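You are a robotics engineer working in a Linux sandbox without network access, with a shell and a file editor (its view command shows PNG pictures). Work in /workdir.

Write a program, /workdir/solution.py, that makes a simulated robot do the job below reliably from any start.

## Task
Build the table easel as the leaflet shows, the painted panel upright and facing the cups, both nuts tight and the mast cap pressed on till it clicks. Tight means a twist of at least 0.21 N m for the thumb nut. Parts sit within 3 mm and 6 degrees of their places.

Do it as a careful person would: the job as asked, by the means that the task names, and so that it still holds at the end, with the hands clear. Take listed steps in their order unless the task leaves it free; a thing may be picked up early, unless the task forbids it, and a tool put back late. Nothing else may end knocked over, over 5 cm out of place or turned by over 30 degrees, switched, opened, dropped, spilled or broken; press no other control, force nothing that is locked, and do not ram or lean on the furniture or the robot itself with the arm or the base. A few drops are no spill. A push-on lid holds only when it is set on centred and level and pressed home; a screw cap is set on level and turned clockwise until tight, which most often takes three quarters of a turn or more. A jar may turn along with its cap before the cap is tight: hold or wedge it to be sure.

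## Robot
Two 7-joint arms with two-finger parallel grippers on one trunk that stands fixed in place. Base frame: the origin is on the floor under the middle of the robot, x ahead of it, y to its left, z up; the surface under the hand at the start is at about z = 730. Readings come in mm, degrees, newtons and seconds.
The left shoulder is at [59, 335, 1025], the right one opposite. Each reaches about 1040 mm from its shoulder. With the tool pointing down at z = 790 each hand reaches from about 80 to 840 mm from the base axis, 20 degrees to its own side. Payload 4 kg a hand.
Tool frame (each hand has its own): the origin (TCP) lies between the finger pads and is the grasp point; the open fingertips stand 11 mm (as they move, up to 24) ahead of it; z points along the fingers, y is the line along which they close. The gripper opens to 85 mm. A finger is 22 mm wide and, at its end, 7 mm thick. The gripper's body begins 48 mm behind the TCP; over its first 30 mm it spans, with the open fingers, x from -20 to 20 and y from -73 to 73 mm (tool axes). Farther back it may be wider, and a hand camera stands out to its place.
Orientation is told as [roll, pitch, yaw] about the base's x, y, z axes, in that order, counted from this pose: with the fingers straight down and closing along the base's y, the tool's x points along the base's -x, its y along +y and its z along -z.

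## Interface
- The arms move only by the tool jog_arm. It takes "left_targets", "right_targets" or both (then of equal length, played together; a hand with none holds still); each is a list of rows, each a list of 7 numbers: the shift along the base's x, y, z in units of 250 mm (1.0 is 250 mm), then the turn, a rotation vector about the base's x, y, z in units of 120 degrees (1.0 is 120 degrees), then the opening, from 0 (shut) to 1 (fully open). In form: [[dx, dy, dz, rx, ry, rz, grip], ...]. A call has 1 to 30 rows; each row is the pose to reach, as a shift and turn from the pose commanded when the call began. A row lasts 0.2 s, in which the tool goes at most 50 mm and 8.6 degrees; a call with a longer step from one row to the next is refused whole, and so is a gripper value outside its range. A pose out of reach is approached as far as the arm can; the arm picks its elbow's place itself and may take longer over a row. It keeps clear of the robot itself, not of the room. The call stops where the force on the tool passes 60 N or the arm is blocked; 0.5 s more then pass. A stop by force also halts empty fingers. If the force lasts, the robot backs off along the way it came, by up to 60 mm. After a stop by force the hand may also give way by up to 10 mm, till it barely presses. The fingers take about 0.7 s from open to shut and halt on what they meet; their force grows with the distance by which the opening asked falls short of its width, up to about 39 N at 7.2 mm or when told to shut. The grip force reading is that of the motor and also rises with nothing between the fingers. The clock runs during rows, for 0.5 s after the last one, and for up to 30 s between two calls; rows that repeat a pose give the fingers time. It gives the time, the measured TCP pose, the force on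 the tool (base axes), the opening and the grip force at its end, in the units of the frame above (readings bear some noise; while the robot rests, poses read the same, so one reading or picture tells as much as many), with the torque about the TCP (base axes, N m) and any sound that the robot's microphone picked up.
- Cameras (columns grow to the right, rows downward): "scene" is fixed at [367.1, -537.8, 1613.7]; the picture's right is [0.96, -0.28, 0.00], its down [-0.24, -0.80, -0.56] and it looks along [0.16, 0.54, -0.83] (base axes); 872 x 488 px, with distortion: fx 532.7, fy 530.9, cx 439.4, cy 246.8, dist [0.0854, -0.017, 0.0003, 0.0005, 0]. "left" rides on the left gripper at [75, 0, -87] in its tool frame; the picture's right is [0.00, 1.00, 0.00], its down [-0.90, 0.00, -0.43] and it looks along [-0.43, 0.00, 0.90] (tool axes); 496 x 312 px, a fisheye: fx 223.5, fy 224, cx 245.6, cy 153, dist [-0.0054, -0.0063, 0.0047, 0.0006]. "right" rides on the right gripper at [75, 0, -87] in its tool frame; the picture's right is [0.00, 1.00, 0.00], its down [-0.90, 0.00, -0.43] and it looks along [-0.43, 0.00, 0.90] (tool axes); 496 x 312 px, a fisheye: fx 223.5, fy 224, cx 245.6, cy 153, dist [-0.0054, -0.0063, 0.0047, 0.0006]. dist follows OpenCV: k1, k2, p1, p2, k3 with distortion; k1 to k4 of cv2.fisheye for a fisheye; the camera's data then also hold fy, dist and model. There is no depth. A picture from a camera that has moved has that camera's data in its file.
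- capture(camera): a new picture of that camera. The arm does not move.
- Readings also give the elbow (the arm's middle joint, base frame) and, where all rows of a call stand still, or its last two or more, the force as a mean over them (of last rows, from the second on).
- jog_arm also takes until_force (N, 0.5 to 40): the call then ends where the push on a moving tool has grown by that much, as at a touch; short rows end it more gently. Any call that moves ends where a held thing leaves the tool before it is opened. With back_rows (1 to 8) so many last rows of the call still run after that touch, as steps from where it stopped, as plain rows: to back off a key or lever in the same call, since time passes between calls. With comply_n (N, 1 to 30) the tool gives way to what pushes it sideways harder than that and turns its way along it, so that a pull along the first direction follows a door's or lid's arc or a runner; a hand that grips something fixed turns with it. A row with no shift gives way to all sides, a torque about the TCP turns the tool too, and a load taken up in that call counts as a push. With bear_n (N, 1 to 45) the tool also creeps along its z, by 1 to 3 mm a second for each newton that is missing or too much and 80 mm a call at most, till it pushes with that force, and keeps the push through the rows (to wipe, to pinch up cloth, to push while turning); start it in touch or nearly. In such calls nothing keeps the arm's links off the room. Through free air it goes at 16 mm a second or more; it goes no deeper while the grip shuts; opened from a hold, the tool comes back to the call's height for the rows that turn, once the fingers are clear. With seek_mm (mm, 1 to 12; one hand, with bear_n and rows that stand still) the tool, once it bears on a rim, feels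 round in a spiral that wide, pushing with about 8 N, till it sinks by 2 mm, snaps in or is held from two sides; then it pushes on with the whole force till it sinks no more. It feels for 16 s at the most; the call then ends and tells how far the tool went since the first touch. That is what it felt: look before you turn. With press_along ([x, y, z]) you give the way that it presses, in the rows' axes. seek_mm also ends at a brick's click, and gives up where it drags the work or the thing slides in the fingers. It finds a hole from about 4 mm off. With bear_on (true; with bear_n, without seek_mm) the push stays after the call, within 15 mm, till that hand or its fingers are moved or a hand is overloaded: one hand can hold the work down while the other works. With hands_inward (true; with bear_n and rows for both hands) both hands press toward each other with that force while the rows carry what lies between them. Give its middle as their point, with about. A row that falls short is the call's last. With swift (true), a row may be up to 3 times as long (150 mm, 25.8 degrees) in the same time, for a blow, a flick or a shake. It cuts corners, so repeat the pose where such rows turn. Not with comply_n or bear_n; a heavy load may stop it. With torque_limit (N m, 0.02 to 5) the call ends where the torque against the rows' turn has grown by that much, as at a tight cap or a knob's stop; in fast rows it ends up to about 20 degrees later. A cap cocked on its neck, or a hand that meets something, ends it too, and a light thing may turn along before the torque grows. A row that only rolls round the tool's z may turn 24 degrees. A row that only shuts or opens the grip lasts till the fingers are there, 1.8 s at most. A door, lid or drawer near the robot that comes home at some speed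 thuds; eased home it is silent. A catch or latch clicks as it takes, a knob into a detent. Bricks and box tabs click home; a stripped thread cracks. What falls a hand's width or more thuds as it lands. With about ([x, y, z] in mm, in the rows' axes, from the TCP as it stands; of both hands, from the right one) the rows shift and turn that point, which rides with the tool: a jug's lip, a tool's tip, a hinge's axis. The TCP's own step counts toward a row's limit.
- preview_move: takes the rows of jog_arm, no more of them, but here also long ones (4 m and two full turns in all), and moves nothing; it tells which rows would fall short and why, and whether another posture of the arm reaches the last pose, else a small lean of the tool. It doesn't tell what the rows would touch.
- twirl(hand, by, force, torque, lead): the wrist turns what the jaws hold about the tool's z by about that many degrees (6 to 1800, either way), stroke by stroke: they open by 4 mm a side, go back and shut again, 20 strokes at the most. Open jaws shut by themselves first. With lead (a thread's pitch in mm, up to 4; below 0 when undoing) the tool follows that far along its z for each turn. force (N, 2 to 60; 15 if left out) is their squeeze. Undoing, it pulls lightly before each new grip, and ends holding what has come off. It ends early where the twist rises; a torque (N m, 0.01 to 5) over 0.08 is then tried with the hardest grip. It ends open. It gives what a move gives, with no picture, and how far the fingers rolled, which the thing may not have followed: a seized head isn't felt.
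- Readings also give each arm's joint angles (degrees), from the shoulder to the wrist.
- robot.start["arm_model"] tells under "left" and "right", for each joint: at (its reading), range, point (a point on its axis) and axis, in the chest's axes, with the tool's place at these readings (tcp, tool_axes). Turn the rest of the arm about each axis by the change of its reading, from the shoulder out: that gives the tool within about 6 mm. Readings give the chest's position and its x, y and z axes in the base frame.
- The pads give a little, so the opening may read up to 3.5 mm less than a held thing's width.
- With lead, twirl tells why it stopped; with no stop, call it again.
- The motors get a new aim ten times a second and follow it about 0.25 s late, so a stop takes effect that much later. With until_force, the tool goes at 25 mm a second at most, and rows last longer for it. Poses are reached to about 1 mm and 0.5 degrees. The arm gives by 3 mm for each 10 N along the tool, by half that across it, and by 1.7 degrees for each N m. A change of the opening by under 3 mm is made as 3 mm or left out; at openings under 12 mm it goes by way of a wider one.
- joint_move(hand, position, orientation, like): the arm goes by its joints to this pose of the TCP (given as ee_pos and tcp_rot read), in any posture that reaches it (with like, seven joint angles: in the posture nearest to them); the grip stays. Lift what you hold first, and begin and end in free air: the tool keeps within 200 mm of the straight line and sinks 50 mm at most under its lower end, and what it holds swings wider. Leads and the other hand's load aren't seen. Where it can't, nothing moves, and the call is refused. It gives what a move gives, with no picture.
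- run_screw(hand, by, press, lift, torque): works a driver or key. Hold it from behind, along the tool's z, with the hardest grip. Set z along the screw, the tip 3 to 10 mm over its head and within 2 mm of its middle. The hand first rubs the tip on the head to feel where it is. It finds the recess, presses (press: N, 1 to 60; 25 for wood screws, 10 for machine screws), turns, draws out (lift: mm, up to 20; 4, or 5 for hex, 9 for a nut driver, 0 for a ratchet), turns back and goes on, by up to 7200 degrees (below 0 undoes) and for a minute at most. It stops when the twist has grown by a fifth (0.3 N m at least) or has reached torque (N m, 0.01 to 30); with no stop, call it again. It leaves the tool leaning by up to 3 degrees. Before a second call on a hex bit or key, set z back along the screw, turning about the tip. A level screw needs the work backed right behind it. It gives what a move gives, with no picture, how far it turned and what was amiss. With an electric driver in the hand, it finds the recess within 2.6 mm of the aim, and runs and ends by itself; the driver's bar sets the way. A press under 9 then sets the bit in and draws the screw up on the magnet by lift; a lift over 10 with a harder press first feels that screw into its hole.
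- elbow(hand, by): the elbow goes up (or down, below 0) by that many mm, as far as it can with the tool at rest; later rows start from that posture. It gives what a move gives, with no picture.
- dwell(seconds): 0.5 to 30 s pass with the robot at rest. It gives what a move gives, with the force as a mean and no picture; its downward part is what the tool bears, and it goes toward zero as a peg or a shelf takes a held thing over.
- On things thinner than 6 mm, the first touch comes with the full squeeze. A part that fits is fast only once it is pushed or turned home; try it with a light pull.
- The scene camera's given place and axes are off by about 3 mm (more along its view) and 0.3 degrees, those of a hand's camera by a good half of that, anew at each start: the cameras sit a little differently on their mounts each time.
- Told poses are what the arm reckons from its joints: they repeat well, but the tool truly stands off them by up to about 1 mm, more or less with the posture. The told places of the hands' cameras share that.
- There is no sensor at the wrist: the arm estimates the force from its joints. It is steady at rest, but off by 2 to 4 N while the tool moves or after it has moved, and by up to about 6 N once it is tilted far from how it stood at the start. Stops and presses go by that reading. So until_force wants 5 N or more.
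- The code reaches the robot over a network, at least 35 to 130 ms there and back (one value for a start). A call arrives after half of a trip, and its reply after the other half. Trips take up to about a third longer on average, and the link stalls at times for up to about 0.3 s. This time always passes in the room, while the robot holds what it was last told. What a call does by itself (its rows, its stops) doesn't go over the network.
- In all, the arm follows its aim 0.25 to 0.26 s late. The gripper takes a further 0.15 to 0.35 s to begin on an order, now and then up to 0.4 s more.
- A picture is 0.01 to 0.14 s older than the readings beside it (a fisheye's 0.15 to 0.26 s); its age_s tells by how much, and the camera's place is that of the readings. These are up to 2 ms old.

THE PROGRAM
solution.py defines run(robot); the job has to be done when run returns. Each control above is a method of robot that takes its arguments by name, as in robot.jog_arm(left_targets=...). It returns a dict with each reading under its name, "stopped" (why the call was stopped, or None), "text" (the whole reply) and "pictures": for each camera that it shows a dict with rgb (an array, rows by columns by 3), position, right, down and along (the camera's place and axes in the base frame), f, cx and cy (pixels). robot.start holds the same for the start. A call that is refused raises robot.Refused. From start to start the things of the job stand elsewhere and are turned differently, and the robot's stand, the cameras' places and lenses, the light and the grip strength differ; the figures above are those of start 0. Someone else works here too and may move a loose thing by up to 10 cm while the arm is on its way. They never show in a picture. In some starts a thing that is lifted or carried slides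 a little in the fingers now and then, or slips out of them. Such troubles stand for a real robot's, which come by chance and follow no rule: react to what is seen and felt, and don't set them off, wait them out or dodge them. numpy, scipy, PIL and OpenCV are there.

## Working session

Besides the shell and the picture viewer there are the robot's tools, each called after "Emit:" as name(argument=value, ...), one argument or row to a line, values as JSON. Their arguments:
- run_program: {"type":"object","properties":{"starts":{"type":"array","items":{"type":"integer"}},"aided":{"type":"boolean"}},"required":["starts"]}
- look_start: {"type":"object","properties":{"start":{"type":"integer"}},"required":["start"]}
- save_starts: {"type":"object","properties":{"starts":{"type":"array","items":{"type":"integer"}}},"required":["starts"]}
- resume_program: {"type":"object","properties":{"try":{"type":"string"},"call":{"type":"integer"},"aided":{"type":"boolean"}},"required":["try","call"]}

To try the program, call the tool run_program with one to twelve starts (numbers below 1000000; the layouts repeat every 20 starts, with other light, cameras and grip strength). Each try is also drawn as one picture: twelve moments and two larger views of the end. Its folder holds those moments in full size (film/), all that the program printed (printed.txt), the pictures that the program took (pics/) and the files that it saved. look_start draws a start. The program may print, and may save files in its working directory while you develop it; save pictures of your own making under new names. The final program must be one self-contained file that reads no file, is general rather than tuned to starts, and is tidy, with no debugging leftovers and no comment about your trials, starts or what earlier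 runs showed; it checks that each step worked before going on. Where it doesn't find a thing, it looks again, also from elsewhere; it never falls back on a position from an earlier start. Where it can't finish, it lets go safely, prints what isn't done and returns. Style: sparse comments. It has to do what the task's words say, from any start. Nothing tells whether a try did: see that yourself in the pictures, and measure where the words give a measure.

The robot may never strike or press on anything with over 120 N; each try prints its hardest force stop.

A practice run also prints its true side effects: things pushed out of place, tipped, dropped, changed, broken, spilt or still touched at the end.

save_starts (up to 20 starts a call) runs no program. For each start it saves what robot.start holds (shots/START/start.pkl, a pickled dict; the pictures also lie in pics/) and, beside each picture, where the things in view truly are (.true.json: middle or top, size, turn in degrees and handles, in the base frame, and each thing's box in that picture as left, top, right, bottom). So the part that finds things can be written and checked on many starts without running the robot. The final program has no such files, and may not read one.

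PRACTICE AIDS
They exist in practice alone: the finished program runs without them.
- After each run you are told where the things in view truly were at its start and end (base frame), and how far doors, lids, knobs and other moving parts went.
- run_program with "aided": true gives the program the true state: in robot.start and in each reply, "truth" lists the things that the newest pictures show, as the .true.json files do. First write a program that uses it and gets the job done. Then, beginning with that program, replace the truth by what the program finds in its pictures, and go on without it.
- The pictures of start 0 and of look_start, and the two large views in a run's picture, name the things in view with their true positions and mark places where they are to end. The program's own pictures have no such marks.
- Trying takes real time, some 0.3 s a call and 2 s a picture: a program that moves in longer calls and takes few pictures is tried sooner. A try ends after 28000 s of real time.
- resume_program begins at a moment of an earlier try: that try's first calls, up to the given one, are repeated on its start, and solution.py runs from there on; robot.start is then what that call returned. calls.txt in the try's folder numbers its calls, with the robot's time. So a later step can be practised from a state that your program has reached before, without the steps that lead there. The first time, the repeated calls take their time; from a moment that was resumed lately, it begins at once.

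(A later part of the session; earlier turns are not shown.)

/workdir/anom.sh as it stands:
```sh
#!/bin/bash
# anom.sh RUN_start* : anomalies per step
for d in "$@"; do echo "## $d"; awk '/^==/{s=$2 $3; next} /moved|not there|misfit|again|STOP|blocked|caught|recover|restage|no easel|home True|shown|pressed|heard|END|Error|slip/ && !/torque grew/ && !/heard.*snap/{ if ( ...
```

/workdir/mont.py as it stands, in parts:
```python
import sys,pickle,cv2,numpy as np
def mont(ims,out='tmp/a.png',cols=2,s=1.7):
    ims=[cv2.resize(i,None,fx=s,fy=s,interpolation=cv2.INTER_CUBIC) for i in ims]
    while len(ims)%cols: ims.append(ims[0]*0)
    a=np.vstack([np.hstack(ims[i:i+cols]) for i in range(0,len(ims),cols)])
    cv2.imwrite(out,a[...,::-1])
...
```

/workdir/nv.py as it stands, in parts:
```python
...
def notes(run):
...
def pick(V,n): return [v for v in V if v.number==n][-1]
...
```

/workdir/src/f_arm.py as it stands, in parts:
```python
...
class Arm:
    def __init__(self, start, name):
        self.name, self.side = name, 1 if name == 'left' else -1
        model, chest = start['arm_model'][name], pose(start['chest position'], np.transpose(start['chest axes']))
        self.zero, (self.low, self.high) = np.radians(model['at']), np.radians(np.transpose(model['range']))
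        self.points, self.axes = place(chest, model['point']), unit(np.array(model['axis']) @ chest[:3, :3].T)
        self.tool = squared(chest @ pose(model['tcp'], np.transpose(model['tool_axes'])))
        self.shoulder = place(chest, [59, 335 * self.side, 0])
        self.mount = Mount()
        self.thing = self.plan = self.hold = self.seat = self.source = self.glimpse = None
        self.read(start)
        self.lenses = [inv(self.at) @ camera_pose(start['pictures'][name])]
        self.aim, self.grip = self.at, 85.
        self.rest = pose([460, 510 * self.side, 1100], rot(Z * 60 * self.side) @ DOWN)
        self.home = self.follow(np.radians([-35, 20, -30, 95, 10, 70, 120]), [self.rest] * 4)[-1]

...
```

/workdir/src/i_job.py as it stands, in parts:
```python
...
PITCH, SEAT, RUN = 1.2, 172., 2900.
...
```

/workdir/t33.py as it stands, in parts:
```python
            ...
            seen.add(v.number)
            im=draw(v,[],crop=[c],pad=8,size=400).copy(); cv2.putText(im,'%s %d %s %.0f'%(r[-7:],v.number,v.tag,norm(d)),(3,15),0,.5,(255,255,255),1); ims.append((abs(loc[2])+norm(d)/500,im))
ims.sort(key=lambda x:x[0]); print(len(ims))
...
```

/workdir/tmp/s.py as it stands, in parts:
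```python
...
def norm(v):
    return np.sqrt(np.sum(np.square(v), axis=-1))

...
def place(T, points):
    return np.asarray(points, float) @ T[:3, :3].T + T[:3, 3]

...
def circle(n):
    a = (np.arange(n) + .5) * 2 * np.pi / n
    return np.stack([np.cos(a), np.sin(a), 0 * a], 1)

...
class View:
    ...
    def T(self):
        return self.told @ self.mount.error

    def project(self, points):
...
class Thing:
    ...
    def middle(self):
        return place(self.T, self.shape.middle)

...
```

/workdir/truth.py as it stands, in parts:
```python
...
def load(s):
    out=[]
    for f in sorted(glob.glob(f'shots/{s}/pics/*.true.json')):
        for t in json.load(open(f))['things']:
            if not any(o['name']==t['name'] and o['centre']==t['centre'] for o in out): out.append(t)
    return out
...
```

View /workdir/runs/028_start84/film.png

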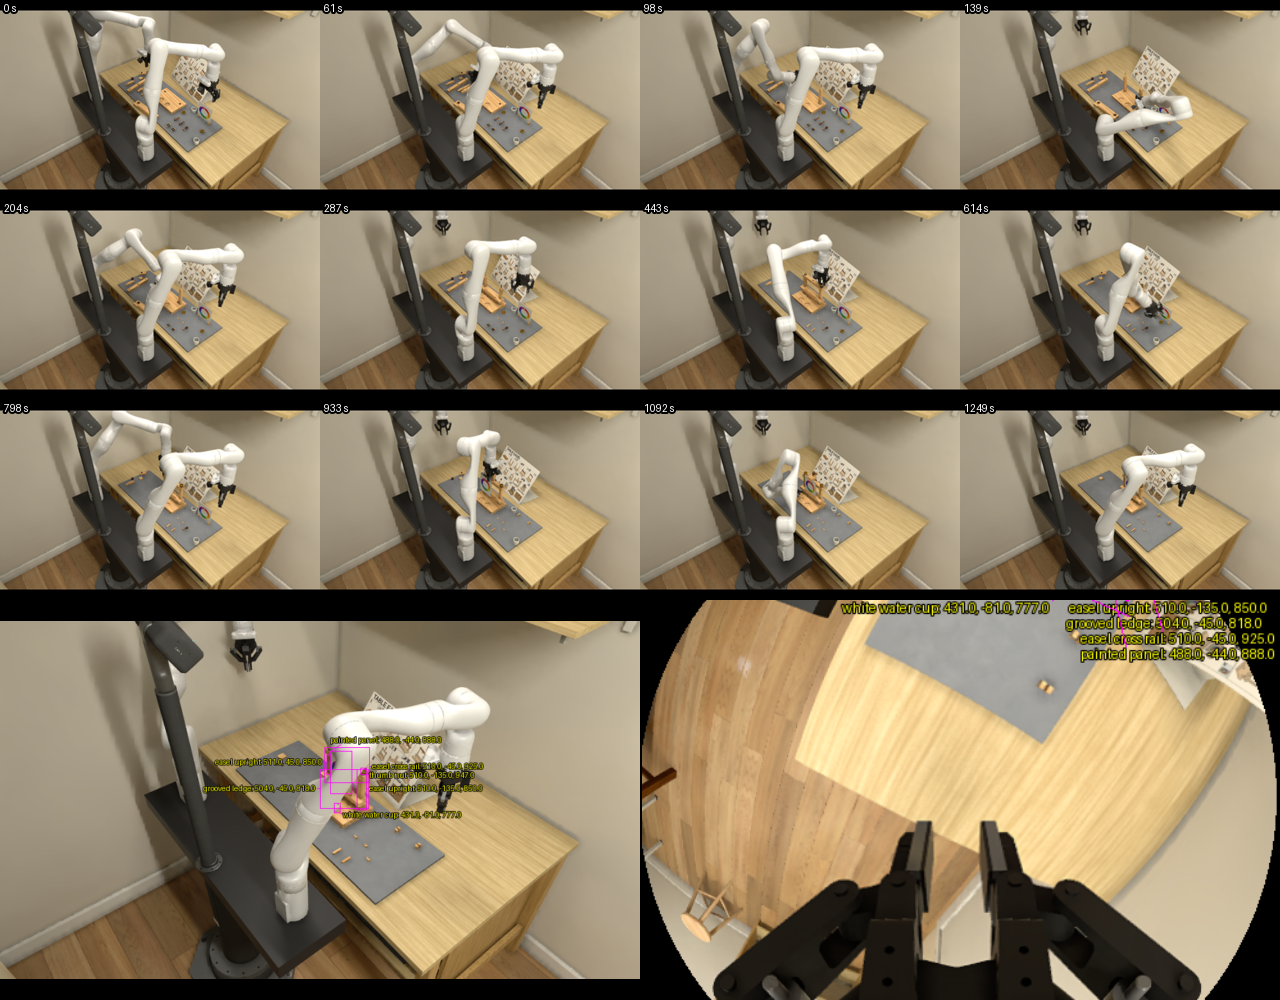

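```bash
cd /workdir && cat > endv.py <<'E'
# endv.py RUN starts.. : crops of the last hand pictures around the easel -> tmp/a.png
import sys,glob,os,json,cv2,numpy as np
OFF={0:(50,0),1:(0,0),2:(0,100),3:(-50,100),4:(-100,-100),5:(-50,0),6:(-50,0),12:(-50,0),7:(50,50),13:(50,50),17:(50,50),8:(-50,-50),11:(-50,-50),9:(50,100),10:(-100,100),14:(70,-50),15:(0,0),16:(70,50),18:(0,50),19:(-50,100)}
K=[int(k) for k in os.environ.get('K','2,1').split(',')]; S=int(os.environ.get('S',320)); C=int(os.environ.get('C',6))
ims=[]
for n in sys.argv[2:]:
    names=sorted(glob.glob('runs/%s_start%s/pics/*.png'%(sys.argv[1],n)),key=lambda s:int(os.path.basename(s).split('_')[0]))
    names=[x for x in names if 'scene' not in x]
    o=OFF[int(n)%20]; p=np.array([590+o[0],55+o[1],880.])
    for k in K:
        f=names[-k]; c=json.load(open(f[:-3]+'json')); im=cv2.imread(f)
        q=np.array([c[a] for a in('right','down','along')])@(p-c['position']); r=np.hypot(*q[:2]); uv=q[:2]/r*np.arctan2(r,q[2])*c['f']+[c['cx'],c['cy']]
        h=int(150*224/np.linalg.norm(q)); im=cv2.resize(cv2.getRectSubPix(im,(2*h,2*h),tuple(map(float,uv))),(S,S),interpolation=cv2.INTER_CUBIC)
        cv2.putText(im,n,(4,18),0,.6,(0,0,255),2); ims.append(im)
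while len(ims)%C: ims.append(ims[0]*0)
cv2.imwrite('tmp/a.png',np.vstack([np.hstack(ims[i:i+C]) for i in range(0,len(ims),C)]))
E
K=3,2,1 C=6 S=300 python endv.py 028 80 81 82 83 84 85 86 87 88 89 90 91; W=40 bash anom.sh $(cd runs; ls -d 028_*) | cut -c1-330; grep -h twirl runs/028_*/log.txt | cut -c1-200 | sort | uniq -c | head -30
```

```text
## 028_start80

('upright',1) | caught 1.3 [-1.8 0.4 4.5]
('peg',-1) | STOP stopped in row 2 (right hand): the
('ledge',0) | slip? 0.80 0.53 [ 1. 1. -3.7 2.9 -0.2 0| slip? 0.83 0.57 [ 0.5 0.2 -2.3 1.3 0. 0
('washer',-1) | slip? 0.71 0.47 [ 3.7 1. -2.8 -0.2 0.7 | slip? 0.83 0.32 [ 3.7 1. -2.3 -0.2 0.8 
('peg',0) | moved rail 47 66 122 1 [-1. -3.1 -0.1 -|misfit| moved rail 262 279 570 17 [-0.2 3.7 -0.| STOP stopped in row 2 (right hand): the
('panel',0) | moved panel 26 226 453 3 [-1.8 -0.8 -0.| moved panel 51 197 372 5 [-3.8 -0.4 -0.
('cap',0) | STOP stopped in row 3 (left hand): the 
('cup',1) | slip? 0.83 0.53 [ 1.6 1.1 -0.5 0.6 -1.1|END 1169.7 []
## 028_start81

('ledge',0) |175 not there #[37] ledge m0.13|187 recover #[38, 39] ledge m0.80
('panel',0) | moved panel 58 219 454 6 [-2.5 1.5 -0.1| slip? 0.74 0.60 [-1. -7.8 -4.5 -3.1 0.8| moved panel 19 183 455 4 [-4.2 -1. -0. 
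('cup',1) | shown peg 1 12| shown mast 9 18|END 1092.1 []
## 028_start82
|restage cup left w38 [ 0. 0. 18.] c7.8 (| slip? 0.68 0.29 [ 1.3 0. 0.3 0. 10.4 -2|96 recover #[19, 20] cup m0.52|restage cup right w38 [ 0. 0. 18.] c6.8 | slip? 0.52 0.22 [-0.3 -0.6 -3.1 2.7 -0.
('upright',-1) | STOP stopped in row 4 (left hand): the |167 recover #[31, 32] upright m0.83
('upright',1) |restage upright left w20 [ 0. 0. 80.] c6
('ledge',0) | slip? 0.74 0.46 [ 0.8 1.1 -3.1 2.4 -0.1| slip? 0.88 0.69 [ 0.4 0.1 -1.4 0.6 0. 0| home True left 5.8 off [ 0.6 -0.1 0. ] | home True left 5.8 off [ 0.5 -0.2 0. ] 
('rail',0) |restage rail left w26 [ 0. 0. 11.] c6.6 | caught -2.6 [-0.7 -0.3 -0.8]| caught -2.5 [-0.8 -0.4 -0.8]| caught -2.8 [-0.7 -0.3 -0.8]| caught -2.5 [-0.2 -0.4 -0.3]
('washer',-1) | slip? 0.74 0.35 [ 2.5 -0.7 -2. -0.1 -0.
('panel',0) | moved panel 13 207 357 3 [-3.6 -0.8 0.1
('clamp',0) | moved clamp 128 170 310 1 [-0.5 -0.1 -0
('cap',0) | pressed -0.7125206818343486 [-0.3 -1.2 |1208 pressed #[137] cap m0.54
('cup',1) | slip? 0.22 0.47 [ 0.4 0.1 -3.2 0.7 -0.7| moved cup 53 105 276 2 [ 0.4 0.1 -3.2 0| shown peg 1 3| shown peg 1 3| shown washer 39 78| shown cap 13 33| shown cup 137 326|END 1370.4 []
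## 028_start83

('upright',1) |restage upright left w20 [ 0. 0. 80.] c6
('peg',1) | STOP stopped in row 2 (left hand): the 
('peg',0) | STOP stopped in row 2 (left hand): the 
('panel',0) | moved panel 53 173 380 9 [-3.6 1.4 -0.3| moved panel 14 195 361 13 [-4.1 -1.1 0.
('cap',0) | slip? 0.57 0.45 [-0.1 1. 0.1 -2.9 -0.7 | slip? 0.88 0.68 [-0.3 0.9 -0.1 -2.6 -0.| caught 0.9 [-1.8 1.8 7.5]
('cup',1) | moved washer 5 27 57 1 [-2.9 0.6 -0.2 -| moved clamp 85 126 286 16 [ 2. -1.4 0.3| shown washer 45 93|END 1175.5 []
## 028_start84

('peg',-1) | STOP stopped in row 2 (right hand): the
('peg',1) |restage peg right w15.2 [ 0. 0. -9.] c12
('nut',1) |602 recover #[70, 71] nut m0.61| moved base 9 336 963 8 [-3.2 -1.5 0. -0| moved upright 34 60 154 1 [ 1.2 0.9 -0.| caught -0.5 [ 0.6 -0.3 0.5]| caught -0.0 [ 1.5 -0.2 -1. ]| moved base 717 736 1789 31 [ 2.2 0.7 0.
('peg',0) | STOP stopped in row 2 (right hand): the
('panel',0) | moved panel 41 124 273 0 [-1.7 -0.6 -0.| slip? 0.75 0.67 [ 0.3 -3.5 -2.1 -4.3 -0| moved panel -44 43 275 0 [-6.7 -0.1 -0.
('cap',0) | STOP stopped in row 3 (right hand): the
('cup',1) |END 1249.1 []
## 028_start85

('upright',-1) | caught 1.8 [-3.2 0.6 4.5]
('upright',1) |restage upright left w20 [ 0. 0. 80.] c6
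('peg',-1) | STOP stopped in row 2 (right hand): the
('ledge',0) | slip? 0.90 0.74 [ 0.3 0.3 -1.6 0.8 -0. 
('washer',-1) | slip? 0.55 0.21 [ 1.5 0.9 -1.1 -0. -0. 
('nut',1) | caught 0.4 [-0.8 -0.8 6.4]
('peg',0) | STOP stopped in row 2 (right hand): the
('panel',0) | moved panel 91 138 275 1 [-2.1 0.3 -0.1| moved panel 49 255 626 4 [ 0.6 -4.8 -5.| slip? 0.77 0.72 [-0.4 -4.7 -3.6 -5.3 0.| moved panel -22 79 331 2 [-1. 2.3 0.2 -
('cap',0) | slip? 0.77 0.65 [-1. 0.2 1.5 0.8 3. -0.| home True left 1.2 off [ 0.2 -0.1 -0. ]| pressed -0.735221583837756 [-1. -0.5 1.| STOP stopped in row 2 (left hand): the |959 pressed #[112] cap m0.50
('cup',1) | moved clamp 106 227 627 8 [ 0.2 0.2 -0.|END 1108.5 []
## 028_start86

('upright',1) |restage upright left w20 [ 0. 0. 80.] c6
('mast',0) |754 recover #[77, 78] mast m0.66
('panel',0) | moved panel 32 134 270 0 [-2. 0.3 -0.1 | STOP stopped in row 8 (right hand): the|870 recover #[94, 95] panel m0.68| slip? 0.73 0.46 [-0.4 -4.7 -0.9 -3.1 0.| moved panel -18 125 280 0 [-4.5 -1.3 -0
('clamp',0) | slip? 0.72 0.40 [-0.6 -0.3 -0.6 -0.5 -2
('cup',1) |END 1238.3 []
## 028_start87

('upright',1) | slip? 0.23 0.49 [ 2.4 -0.1 -0.6 -0. -2.| moved upright 93 205 350 0 [ 2.4 -0.1 -| home True left 17.5 off [ 0.2 -0.2 0. ]
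('ledge',0) | STOP stopped in row 3 (left hand): the |196 recover #[40, 41] ledge m0.85
('washer',-1) | slip? 0.74 0.54 [ 3.3 1.9 -2.8 -0.1 0. | slip? 0.81 0.36 [ 3.2 2. -2.5 -0.2 0.3 
('nut',1) | moved base 14 160 832 1 [-2.3 -0.3 -0. | caught -0.7 [-0.3 -1.6 6.5]| caught -0.7 [-0.6 -0.9 7.1]
('mast',0) | home True left 1.0 off [-0. -0.1 -0. ] 
('peg',0) | STOP stopped in row 2 (left hand): the |859 recover #[89, 90] peg m0.36
('panel',0) | moved panel 17 224 447 1 [-1.5 -0.8 -0.| slip? 0.59 0.55 [ 0.4 6.7 0.4 8.3 -0.2 | caught -3.6 [ 0.4 -1.7 1.5]| slip? 0.60 0.54 [ 0.9 5.9 -0.5 7.8 -0.6| slip? 0.73 0.57 [-0. 1.7 -2. 4.2 -0.1 0| caught -3.1 [-0.3 -4.2 9.4]| slip? 0.68 0.59 [ 0.2 6.1 0. 7.5 -0.1 -| slip? 0.67 0.57 [-0.1 8.1 1.8 9.3 0.3 -| slip? 0.68 0
('cap',0) | slip? 0.61 0.17 [-0.3 1.3 1.1 -3.2 -1. | slip? 0.91 0.61 [-0.3 1.1 0.3 -3.1 -0.9
('cup',1) | moved clamp 117 210 569 8 [-0.3 -0.1 -0| shown washer 42 85| shown peg 7 14|END 1342.3 []
## 028_start88
|restage cup left w38 [ 0. 0. 18.] c7.3 (
('peg',-1) | STOP out of reach ["left hand out of re| STOP stopped in row 2 (right hand): the
('rail',0) | moved base 116 118 241 24 [ 1.7 3.6 -0.
('washer',-1) | slip? 0.60 0.49 [ 2.6 0.7 -2.7 0.1 -0.6| slip? 0.86 0.23 [ 2.1 0.5 -1.3 -0. 0.1 
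('washer',1) | slip? 0.80 0.60 [ 1.8 1.1 -2.1 0.2 -0.5
('nut',1) | shown base 548 1115| moved upright -12 18 90 1 [-2. 0.4 -0. | caught -0.1 [-0.6 -1.2 5.6]| caught -0.2 [-0.1 0.3 4.3]| caught 0.2 [-0.1 -0.3 3.6]| caught 0.4 [-1.3 0.3 4.4]| caught 0.3 [0.1 0.3 3.5]| slip? 0.81 0.55 [ 0.3 0.3 0. -1.9 2.9 -| caught 0.3 [-0.8 -0.8 4.4]| caught 0.2 [-0.5 -1.3 5.8]| caught 0.3 [-1.4 0.7 
('mast',0) |773 not there #[81] mast m0.00|777 recover #[82, 83] mast m0.75
('peg',0) | moved base 320 632 1848 1 [-1. 0.8 -0. | STOP stopped in row 2 (right hand): the
('panel',0) | moved panel 37 142 222 0 [-2.3 0.6 -0.1| slip? 0.70 0.68 [ 0.2 -2.4 -2.1 -3.9 -0| slip? 0.85 0.74 [-0.2 -4.3 -3.6 -5.3 0.| moved panel -13 151 291 1 [-3.8 -2.3 -0
('clamp',0) | slip? 0.13 0.42 [ 0.8 0.8 -4. 0.5 0.1 0| moved clamp 72 232 522 13 [ 0.8 0.8 -4.
('cap',0) | heard thud| STOP stopped in row 10 (left hand): the|991 recover #[115, 116] cap m0.68
('cup',1) |END 1281.3 []
## 028_start89
|restage cup right w38 [ 0. 0. 18.] c7.8 | slip? 0.57 0.35 [ 1.9 -0. -0.2 0. 7.9 0
('upright',-1) | caught -0.5 [2.5 1.2 2.5]| caught 0.3 [-1. 2.1 3.8]| caught 1.8 [-0.6 2.9 3.6]
('ledge',0) | slip? 0.78 0.51 [ 0.6 1. -2.1 1.3 0. 0.| slip? 0.83 0.61 [ 0.5 0.5 -3. 2.1 -0.2 
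('washer',-1) | slip? 0.68 0.54 [ 1.8 -0.6 -1.5 -0. -0.| slip? 0.87 0.56 [ 2.5 -0.7 -2.6 -0.1 -0
('washer',1) | slip? 0.77 0.64 [ 1.8 -0.7 -1.6 -0.1 0.| slip? 0.81 0.31 [ 2.3 -0.6 -1.9 -0. -0.
('peg',0) | STOP stopped in row 2 (left hand): the 
('panel',0) | moved panel 3 230 372 2 [-2.3 0.2 -0.1 | moved panel 63 160 448 1 [ 1.7 -1.2 -0.
('cup',-1) | slip? 0.46 0.19 [ 0.7 0.5 -3.7 -0.1 -0.| slip? 0.87 0.12 [ 0.2 -0.4 -3.9 -1.2 0.|1092 again #[126] cup m0.30
('cup',1) | shown washer 31 70| shown cup 137 332|END 1214.3 []
## 028_start90

('upright',1) |restage upright left w20 [ 0. 0. 80.] c6
('peg',1) | moved peg 26 53 141 1 [ 1.6 1.2 0. -0. | STOP stopped in row 2 (left hand): the 
('ledge',0) |249 not there #[42] ledge m0.07|267 recover #[43, 44] ledge m0.65
('mast',0) |restage mast left w22 [ 0. 0. 32.] c7.9 
('peg',0) | STOP stopped in row 2 (left hand): the 
('panel',0) | moved panel 90 127 260 1 [-2. 0.7 -0.2 | slip? 0.67 0.43 [-1.1 6.6 -1.5 7.9 1. -| moved panel -22 132 267 3 [-4. -0.7 0. 
('cap',0) | home True left 1.7 off [ 0.1 -0.4 -0. ]
('cup',1) |1188 not there #[134] cup m0.17|1201 recover #[135, 136] cup m0.44| moved clamp 87 150 416 5 [ 0.6 1.1 -0. | shown washer 18 52|END 1321.2 []
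## 028_start91
|restage cup right w38 [ 0. 0. 18.] c7.5 
('peg',-1) | STOP out of reach ["left hand out of re
('washer',1) | slip? 0.46 0.26 [ 1.9 1.1 -1.7 0.1 -0.2| slip? 0.81 0.36 [ 2. 1.2 -1.8 0.1 -0.2 
('nut',1) | moved base 93 257 939 6 [-2.4 0.3 -0. 0| caught -0.3 [0.9 0.8 3.7]
('panel',0) | moved panel 81 128 264 1 [-2. -0.1 -0.1| moved panel -28 64 283 2 [-2.1 0.5 0. -
('clamp',0) | moved clamp 135 171 309 1 [ 0.2 0.2 -0.
('cap',0) | slip? 0.75 0.48 [-0.7 0.5 2.3 2.1 3.9 -| slip? 0.81 0.55 [-1. 0.5 1.6 1.5 2.7 0.
('cup',-1) |1093 recover #[119, 120] cup m0.53
('cup',1) | shown washer 31 70| shown washer 12 35|END 1188.3 []
      3    twirl ['fingers rolled: 0.0', 'strokes: 2', 'stopped: the twist at the wrist rose to the torque asked for']
      3    twirl ['fingers rolled: 1.0', 'strokes: 2', 'stopped: the twist at the wrist rose to the torque asked for']
      2    twirl ['fingers rolled: 11.0', 'strokes: 2', 'stopped: the twist at the wrist rose to the torque asked for']
      1    twirl ['fingers rolled: 17.0', 'strokes: 2', 'stopped: the twist at the wrist rose to the torque asked for']
     12    twirl ['fingers rolled: 2.0', 'strokes: 2', 'stopped: the twist at the wrist rose to the torque asked for']
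      1    twirl ['fingers rolled: 22.0', 'strokes: 2', 'stopped: the twist at the wrist rose to the torque asked for']
      2    twirl ['fingers rolled: 8.0', 'strokes: 2', 'stopped: the twist at the wrist rose to the torque asked for']
```

View /workdir/tmp/a.png

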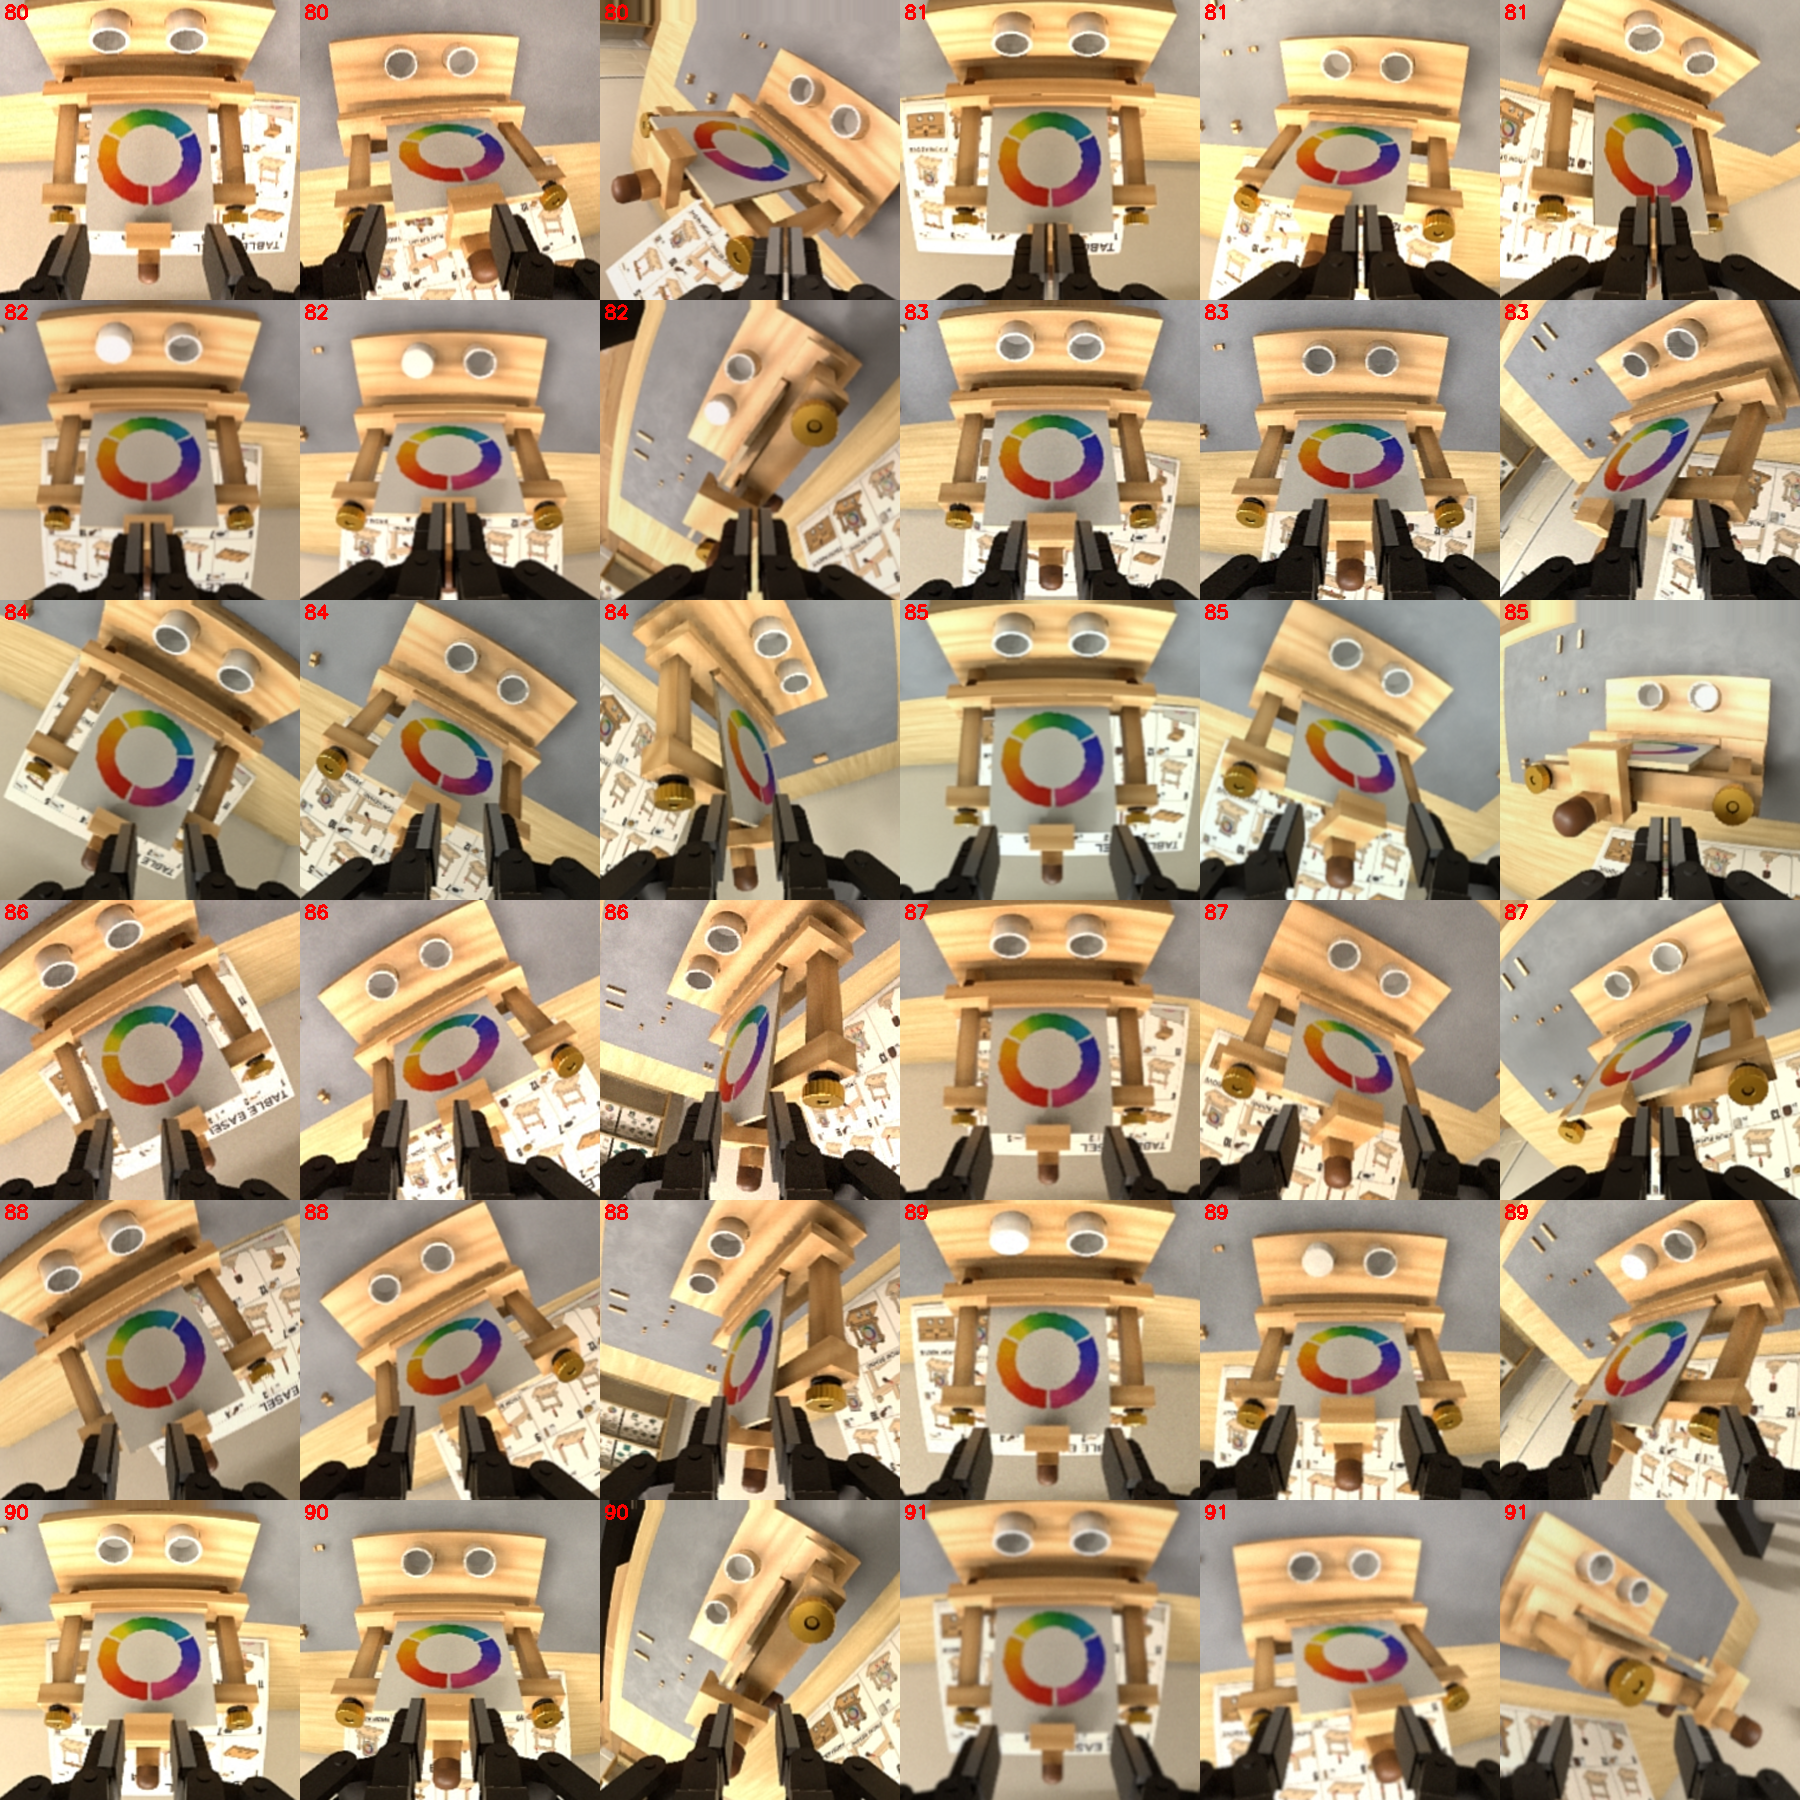

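```bash
cd /workdir; for n in 82 89; do grep -n "cup" runs/028_start$n/log.txt | cut -c1-210 | head -32; echo; done; cat nv.py; cat src/c_parts.py
```

```text
15:cup (0.67, 0.89, 443, -240, 758, 0, True) (0.37, 0.59, 465, 195, 802, 92, False) (0.47, 0.59, 465, 164, 806, 92, False) (0.59, 0.71, 745, 255, 748, 90, True)
21:48 inspect #[12, 13] cup m0.36
23:53 inspect #[12, 13, 14] cup m0.66
24:restage cup left w38 [ 0.  0. 18.] c7.8 (z[ 0.1  0.1 -1. ] x[-1.   0.1 -0.1] s653) (z[ 0.1 -0.3 -1. ] x[-1.  -0.  -0.1] s658) [52 52]
26:60 take #[15] cup m0.59 [-0.   0.4 -0.  -0.  -0.6  0. ]
30:79 stage #[17] cup m0.49
33:92 gone #[18] cup m0.16
36:cup (0.69, 0.69, 540, -217, 760, 90, True)
37:96 recover #[19, 20] cup m0.52
40:102 inspect #[21, 22] cup m0.42
42:107 inspect #[21, 22, 23] cup m0.60
43:restage cup right w38 [ 0.  0. 18.] c6.8 (z[ 0.6 -0.  -0.8] x[-0.8 -0.  -0.6] s313) (z[-0.2 -0.8 -0.6] x[-0.2 -0.6  0.8] s653) [52 52]
45:113 take #[24] cup m0.48 [ 0.6  0.5  0.2  0.   0.2 -0.2]
49:129 stage #[26] cup m0.05
51:136 inspect #[27] cup m0.43
53:139 inspect #[27, 28] cup m0.54
356:== ('cup', -1) t=1266.3 cpu=173 mem=206
358:plan ('cup', -1) right w38 [ 0.  0. 18.] c7.3 (z[ 0.1  0.1 -1. ] x[-1.  -0.2 -0.1] s456) (z[ 0.1  0.1 -1. ] x[-0.9 -0.5 -0.1] s619) [52 52]
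360:1283 take #[142] cup m0.48 [ 1.6  0.1  0.1 -0.2 -0.1 -0. ]
363:1292 sight #[144] cup m0.55 base m0.72 hold [-0.7 -0.  -0.6  0.  -0.2 -0. ] site [ 0.9 -1.2  0.3  0.  -0.  -0. ]
364:1294 sight #[145] cup m0.53 base m0.64 hold [-0.  0. -0. -0.  0.  0.] site [-0.1  0.  -0.1  0.  -0.  -0. ]
365:   cup False left 1.7 [-0.2  2.1  2.3]
367:1303 done #[146] cup m0.44 [-0.4 -0.  -0.   0.1 -0.   0. ]
368:== ('cup', 1) t=1303.4 cpu=176 mem=206
370:1306 inspect #[147] cup m0.83
371:plan ('cup', 1) right w38 [ 0.  0. 18.] c7.3 (z[ 0.1  0.1 -1. ] x[-0.9 -0.5 -0.1] s360) (z[ 0.1  0.1 -1. ] x[-0.7 -0.7 -0.1] s669) [52 52]
373:1308 take #[148] cup m0.75 [ 0.3 -0.3 -0.   0.3 -0.   0. ]
377:   moved cup 53 105 276 2 [ 0.4  0.1 -3.2  0.7 -0.7  0.1]
378:1322 sight #[150] cup m0.56 base m0.75 hold [ 0.1  0.1  3.3 -0.  -1.   0. ] site [ 0.2  0.2  0.   0.  -0.  -0.1]
379:1324 sight #[151] cup m0.61 base m0.64 hold [ 0.  -0.1  0.1  0.   0.1 -0. ] site [ 0.1 -0.2 -0.   0.  -0.   0. ]
380:   cup False left 0.5 [-1.8 -1.1  2.4]
381:1333 done #[152] cup m0.82 [-0.7 -0.2 -0.1 -0.   0.   0.1]

16:cup (0.59, 0.88, 619, -314, 748, 89, True) (0.67, 0.58, 781, 40, 752, 68, False) (0.67, 0.6, 781, 40, 752, 68, True)
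22:51 inspect #[12, 13] cup m0.38
24:61 inspect #[12, 13, 14] cup m0.68
25:restage cup right w38 [ 0.  0. 18.] c7.8 (z[ 0.4  0.2 -0.9] x[-0.9  0.  -0.5] s650) (z[ 0.1 -0.  -1. ] x[-1.   0.  -0.1] s407) [52 52]
29:79 take #[15] cup m0.62 [-1.5 -0.8 -0.4  0.7 -2.8 -0.8]
33:89 stage #[17] cup m0.48
35:98 inspect #[18] cup m0.82
295:== ('cup', -1) t=1056.1 cpu=113 mem=176
296:plan ('cup', -1) left w38 [ 0.  0. 25.] c8.2 (z[ 0.6  0.  -0.8] x[-0.8  0.  -0.6] s521) (z[ 0.4  0.7 -0.6] x[0.3 0.5 0.8] s593) [52 52]
298:1063 take #[121] cup m0.38 [-0.5 -0.8 -0.1 -0.  -0.1 -0.7]
302:1076 sight #[123] cup m0.23 base m0.72 hold [ 0.5 -0.   0.4 -0.  -0.1 -0. ] site [-0.7 -0.4 -0.2 -0.  -0.  -0.1]
304:1079 sight #[124] cup m0.23 base m0.66 hold [ 0. -0.  0. -0. -0. -0.] site [-0.1 -0.1  0.1 -0.  -0.  -0. ]
305:   cup False left 0.7 [2.  2.7 2.8]
306:1089 done #[125] cup m0.23 [ 0.4 -0.1 -0.  -0.   0.1  0. ]
308:1092 again #[126] cup m0.30
309:== ('cup', 1) t=1092.4 cpu=117 mem=176
314:1117 inspect #[127, 128] cup m0.68
315:plan ('cup', 1) right w38 [ 0.  0. 18.] c8.6 (z[ 0.2  0.9 -0.5] x[-0.2  0.5  0.8] s572) (z[ 0.4  0.4 -0.9] x[-0.6 -0.6 -0.5] s577) [52 52]
317:1128 take #[129] cup m0.40 [-0.3 -1.  -0.2  0.1 -0.   1.8]
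320:1143 sight #[131] cup m0.44 base m0.58 hold [ 0.4  0.1  0.3  0.1  0.4 -0.1] site [-0.1 -0.1 -0.1  0.  -0.  -0.1]
321:1145 sight #[132] cup m0.53 base m0.49 hold [-0.2 -0.1 -0.1 -0.1 -0.4  0. ] site [-0.3  0.  -0.   0.  -0.  -0.1]
322:   cup False left 2.0 [ 2.8 -1.2  1.8]
324:1156 done #[133] cup m0.71 [ 0.9  0.5  0.3  0.  -0.1 -0. ]
331:1203 review #[135, 136] base m0.66 upright m0.37 upright m0.66 peg m0.00 peg m0.00 ledge m0.78 rail m0.66 washer m0.03 washer m0.00 nut m0.37 nut m0.69 mast m0.21 peg m0.00 panel m0.74 clamp m0.40 cap m0.00
333:   shown cup 137 332

# helpers to replay the notes of a run
from dev import *
class N: pass
def notes(run):
    out=[]; M={}
    with open('/workdir/runs/%s/notes.pkl'%run,'rb') as f:
        while True:
            try: d=pickle.load(f)
            except EOFError: break
            focal,centre,bend,told,err,grey=d['cam']; m=Mount(); m.grey=grey
            pic=dict(rgb=cv2.imdecode(d['png'],1),f=focal[0],fy=focal[1],cx=centre[0],cy=centre[1],dist=bend,position=told[:3,3],right=told[:3,0],down=told[:3,1],along=told[:3,2])
            v=View(pic,d['tool'],d['width'],m); m.error=err; m.grey=v.grey=grey; v.truth=d['truth']; v.number=d['n']; v.tag=d['tag']; v.before=d.get('before')
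            v.things=[Thing(k,T) for k,T,_ in d['things']]; v.focus=[t for t,x in zip(v.things,d['things']) if x[2]]
            out.append(v)
    return out
def pick(V,n): return [v for v in V if v.number==n][-1]
def show(run,nums,size=560,pad=25,extra=()):
    V=notes(run); ims=[]
    for n in nums:
        v=pick(V,n); im=draw(v,v.focus+[t for t in v.things if t.kind in extra],crop=v.focus[:1],others=v.things,pad=pad,size=size).copy()
        cv2.putText(im,'%d %s'%(n,v.tag),(3,15),0,.5,(255,255,255),1); ims.append(im)
    sheet(ims)
if __name__=='__main__':
    show(sys.argv[1],list(map(int,sys.argv[2].split(','))),*map(int,sys.argv[3:]))


# ---------------------------------------------------------------- the kit

POST = 90.
SIDES = (-1, 1)

WHEEL = circle(48)[:, [2, 0, 1]]

SHAPES = {
    'base': Shape('wood', [box((-110, 40), 120, (-26, 0))],
                  [box(7.3, (s * POST - 7.3, s * POST + 7.3), (-21, 0)) for s in SIDES]
                  + [rod(20, -8, 0, (-80, s * 36, 0)) for s in SIDES]),
    'upright': Shape('wood', [box(7, 7, (-20, 0)), box(10, 10, (0, 146)), rod(3.5, 146, 184)],
                     [rod(4.1, -10, 10, (0, 0, 32), X)]),
    'peg': Shape('brown', [rod(7.6, -13.4, -.5), rod(3.8, -.5, 26.2)], dome=(26.2, 3.8), step=2., rough=.5),
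    'ledge': Shape('wood', [box((-32, 18), 114, (0, 20)), box((-32, -24), 64, (20, 30))],
                   [box((-24, -19), 64, (10, 20))]
                   + [box(10.5, (s * POST - 10.5, s * POST + 10.5), (0, 20)) for s in SIDES]
                   + [box((-32, -10.5), (s * POST - 8.6, s * POST + 8.6), (0, 4)) for s in SIDES]),
    'rail': Shape('wood', [box(13, 110, (0, 22))],
                  [box(4.5, 8, (0, 22)), rod(4.1, -13, -4.5, (0, 0, 13), X), rod(4.1, 4.5, 13, (0, 0, 13), X)]
                  + [rod(4.5, 0, 22, (0, s * POST, 0)) for s in SIDES]),
    'washer': Shape('slate', [rod(11, 0, 4)], [rod(4.5, 0, 4)], step=2., rough=.25),
    'nut': Shape('brass', [rod(7, 0, 4), rod(13.55, 4, 14)], [rod(3.9, 0, 14)], step=2., rough=.3),
    'mast': Shape('wood', [box(4.2, 7.7, (-21, 0)), box(7, 11, (0, 56)), rod(4, 56, 65)],
                  [rod(4.1, -4.2, 4.2, (0, 0, -9), X)], step=2.),
    'panel': Shape('white', [box(2, 60, (0, 150))], prints=[(n * r + [-2, 0, 75], -X, n) for r in (32, 50) for n in WHEEL]),
    'clamp': Shape('wood', [box((-38, 14), 20, (0, 12)), box((-38, -30), 20, (-11, 0))], [box(7.5, 11.5, (0, 12))], step=2.),
    'cap': Shape('brown', [rod(10.4, 0, 11.3)], [rod(4.2, 0, 8)], dome=(11.3, 10.6), step=2., rough=.4),
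    'cup': Shape('white', [rod(19, 0, 34)], [rod(16, 3, 34)], rough=.25),
    'block': Shape('wood', [box(15, 13, (0, 10.5))], step=2.),
    'mat': Shape('grey', [box(165, 430, (-12, 0))], step=2.),
    'leaflet': Shape('white', [box(1, 222, (0, 295))]),
    'bar': Shape('wood', [box(18, 4, (0, 8))]),
    'cradle': Shape('wood', [box(4, 7.5, (0, 11))]),
    'feet': Shape('wood', [box((x - 4, x + 4), (y - 6, y + 6), (0, 24)) for x in (-7, 7) for y in (-50, 50)]),
}


def rolled(first, axis, angles):
    return [rot(axis * a) @ first for a in angles]


LEVEL, LYING = np.eye(3), rot(Y * 90)
# How each kind may lie (apart from its heading): as a rule, and after a fall. Then the headings that look alike.
RESTS = {
    'mat': ([LEVEL], [], 180),
    'base': ([LEVEL], [], 360),
    'leaflet': ([rot(Y * 30)], [], 360),
    'panel': ([rot(Y * -4)], [LYING], 360),
    'upright': ([LYING], [rot(X * 90) @ LYING], 360),
    'mast': ([LYING], [rot(X * 90) @ LYING], 360),
    'peg': ([LYING], [LEVEL], 360),
    'ledge': (rolled(LEVEL, Y, (0, 15, -15)), rolled(LEVEL, Y, (90, 180, 270)), 360),
    'rail': (rolled(LEVEL, Y, (0, 35, 90, -35)), [], 180),
    'clamp': (rolled(LEVEL, Y, (0, 15)), rolled(LEVEL, X, (90, 180, 270)) + rolled(LEVEL, Y, (90, 270)), 360),
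    'block': ([LEVEL], [], 180),
    'washer': ([LEVEL], [], 360),
    'nut': (rolled(LEVEL, Y, (0, 45, 90)), rolled(LEVEL, Y, (160, 180)), 360),
    'cap': (rolled(LEVEL, Y, (0, 35, 100)), rolled(LEVEL, Y, (180,)), 360),
    'cup': (rolled(LEVEL, Y, (0, 25, 80)), rolled(LEVEL, Y, (180,)), 360),
}


def usual_rest(kind):
    return rot(Y * 11.5) if kind == 'clamp' else RESTS[kind][0][0]


ROUND = ('peg', 'washer', 'nut', 'cap', 'cup')
KIT = {'panel': 1, 'ledge': 1, 'upright': 2, 'rail': 1, 'mast': 1, 'clamp': 1, 'peg': 3, 'cap': 1, 'nut': 2, 'washer': 2, 'cup': 2}
```

```bash
cd /workdir && cat > raw.py <<'E'
# raw.py RUN:n,n .. : plain crops round the focus thing -> tmp/a.png
from nv import *
S=int(os.environ.get('S',200)); C=int(os.environ.get('C',8)); ims=[]
for a in sys.argv[1:]:
    run,nums=a.split(':'); V=notes(run)
    for n in map(int,nums.split(',')):
        v=pick(V,n); t=v.focus[0]; (x,y),=v.project(t.middle[None]); r=int(t.shape.radius*float(os.environ.get('R',1.6))*224/norm(t.middle-v.T[:3,3]))
        im=cv2.resize(cv2.getRectSubPix(v.rgb,(2*r,2*r),(float(x),float(y))),(S,S),interpolation=cv2.INTER_CUBIC)[...,::-1].copy()
        (u,w),=v.project(place(t.T,[[0,0,t.shape.hull[:,2].max()]])); cv2.circle(im,(int((u-x+r)*S/2/r),int((w-y+r)*S/2/r)),2,(0,255,0),-1)
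        cv2.putText(im,'%s %d %s'%(run[-2:],n,v.tag),(3,15),0,.5,(0,0,255),1); ims.append(im)
while len(ims)%C: ims.append(ims[0]*0)
cv2.imwrite('tmp/a.png',np.vstack([np.hstack(ims[i:i+C]) for i in range(0,len(ims),C)]))
E
python raw.py 028_start82:12,13,14,15,17,18,19,20,21,22,23,24,26,27,28,142 028_start89:12,13,14,15,17,18,121,125
```

```text
Traceback (most recent call last):
  File "/workdir/raw.py", line 7, in <module>
    v=pick(V,n); t=v.focus[0]; (x,y),=v.project(t.middle[None]); r=int(t.shape.radius*float(os.environ.get('R',1.6))*224/norm(t.middle-v.T[:3,3]))
                   ~~~~~~~^^^
IndexError: list index out of range
```

```bash
cd /workdir && sed -i 's/v=pick(V,n); t=v.focus\[0\];/v=pick(V,n); t=(v.focus or pick(V,n+2).focus)[0];/' raw.py && python raw.py 028_start82:12,13,14,15,17,18,19,20,21,22,23,24,26,27,28,142 028_start89:12,13,14,15,17,18,121,125
```

```text
(no output)
```

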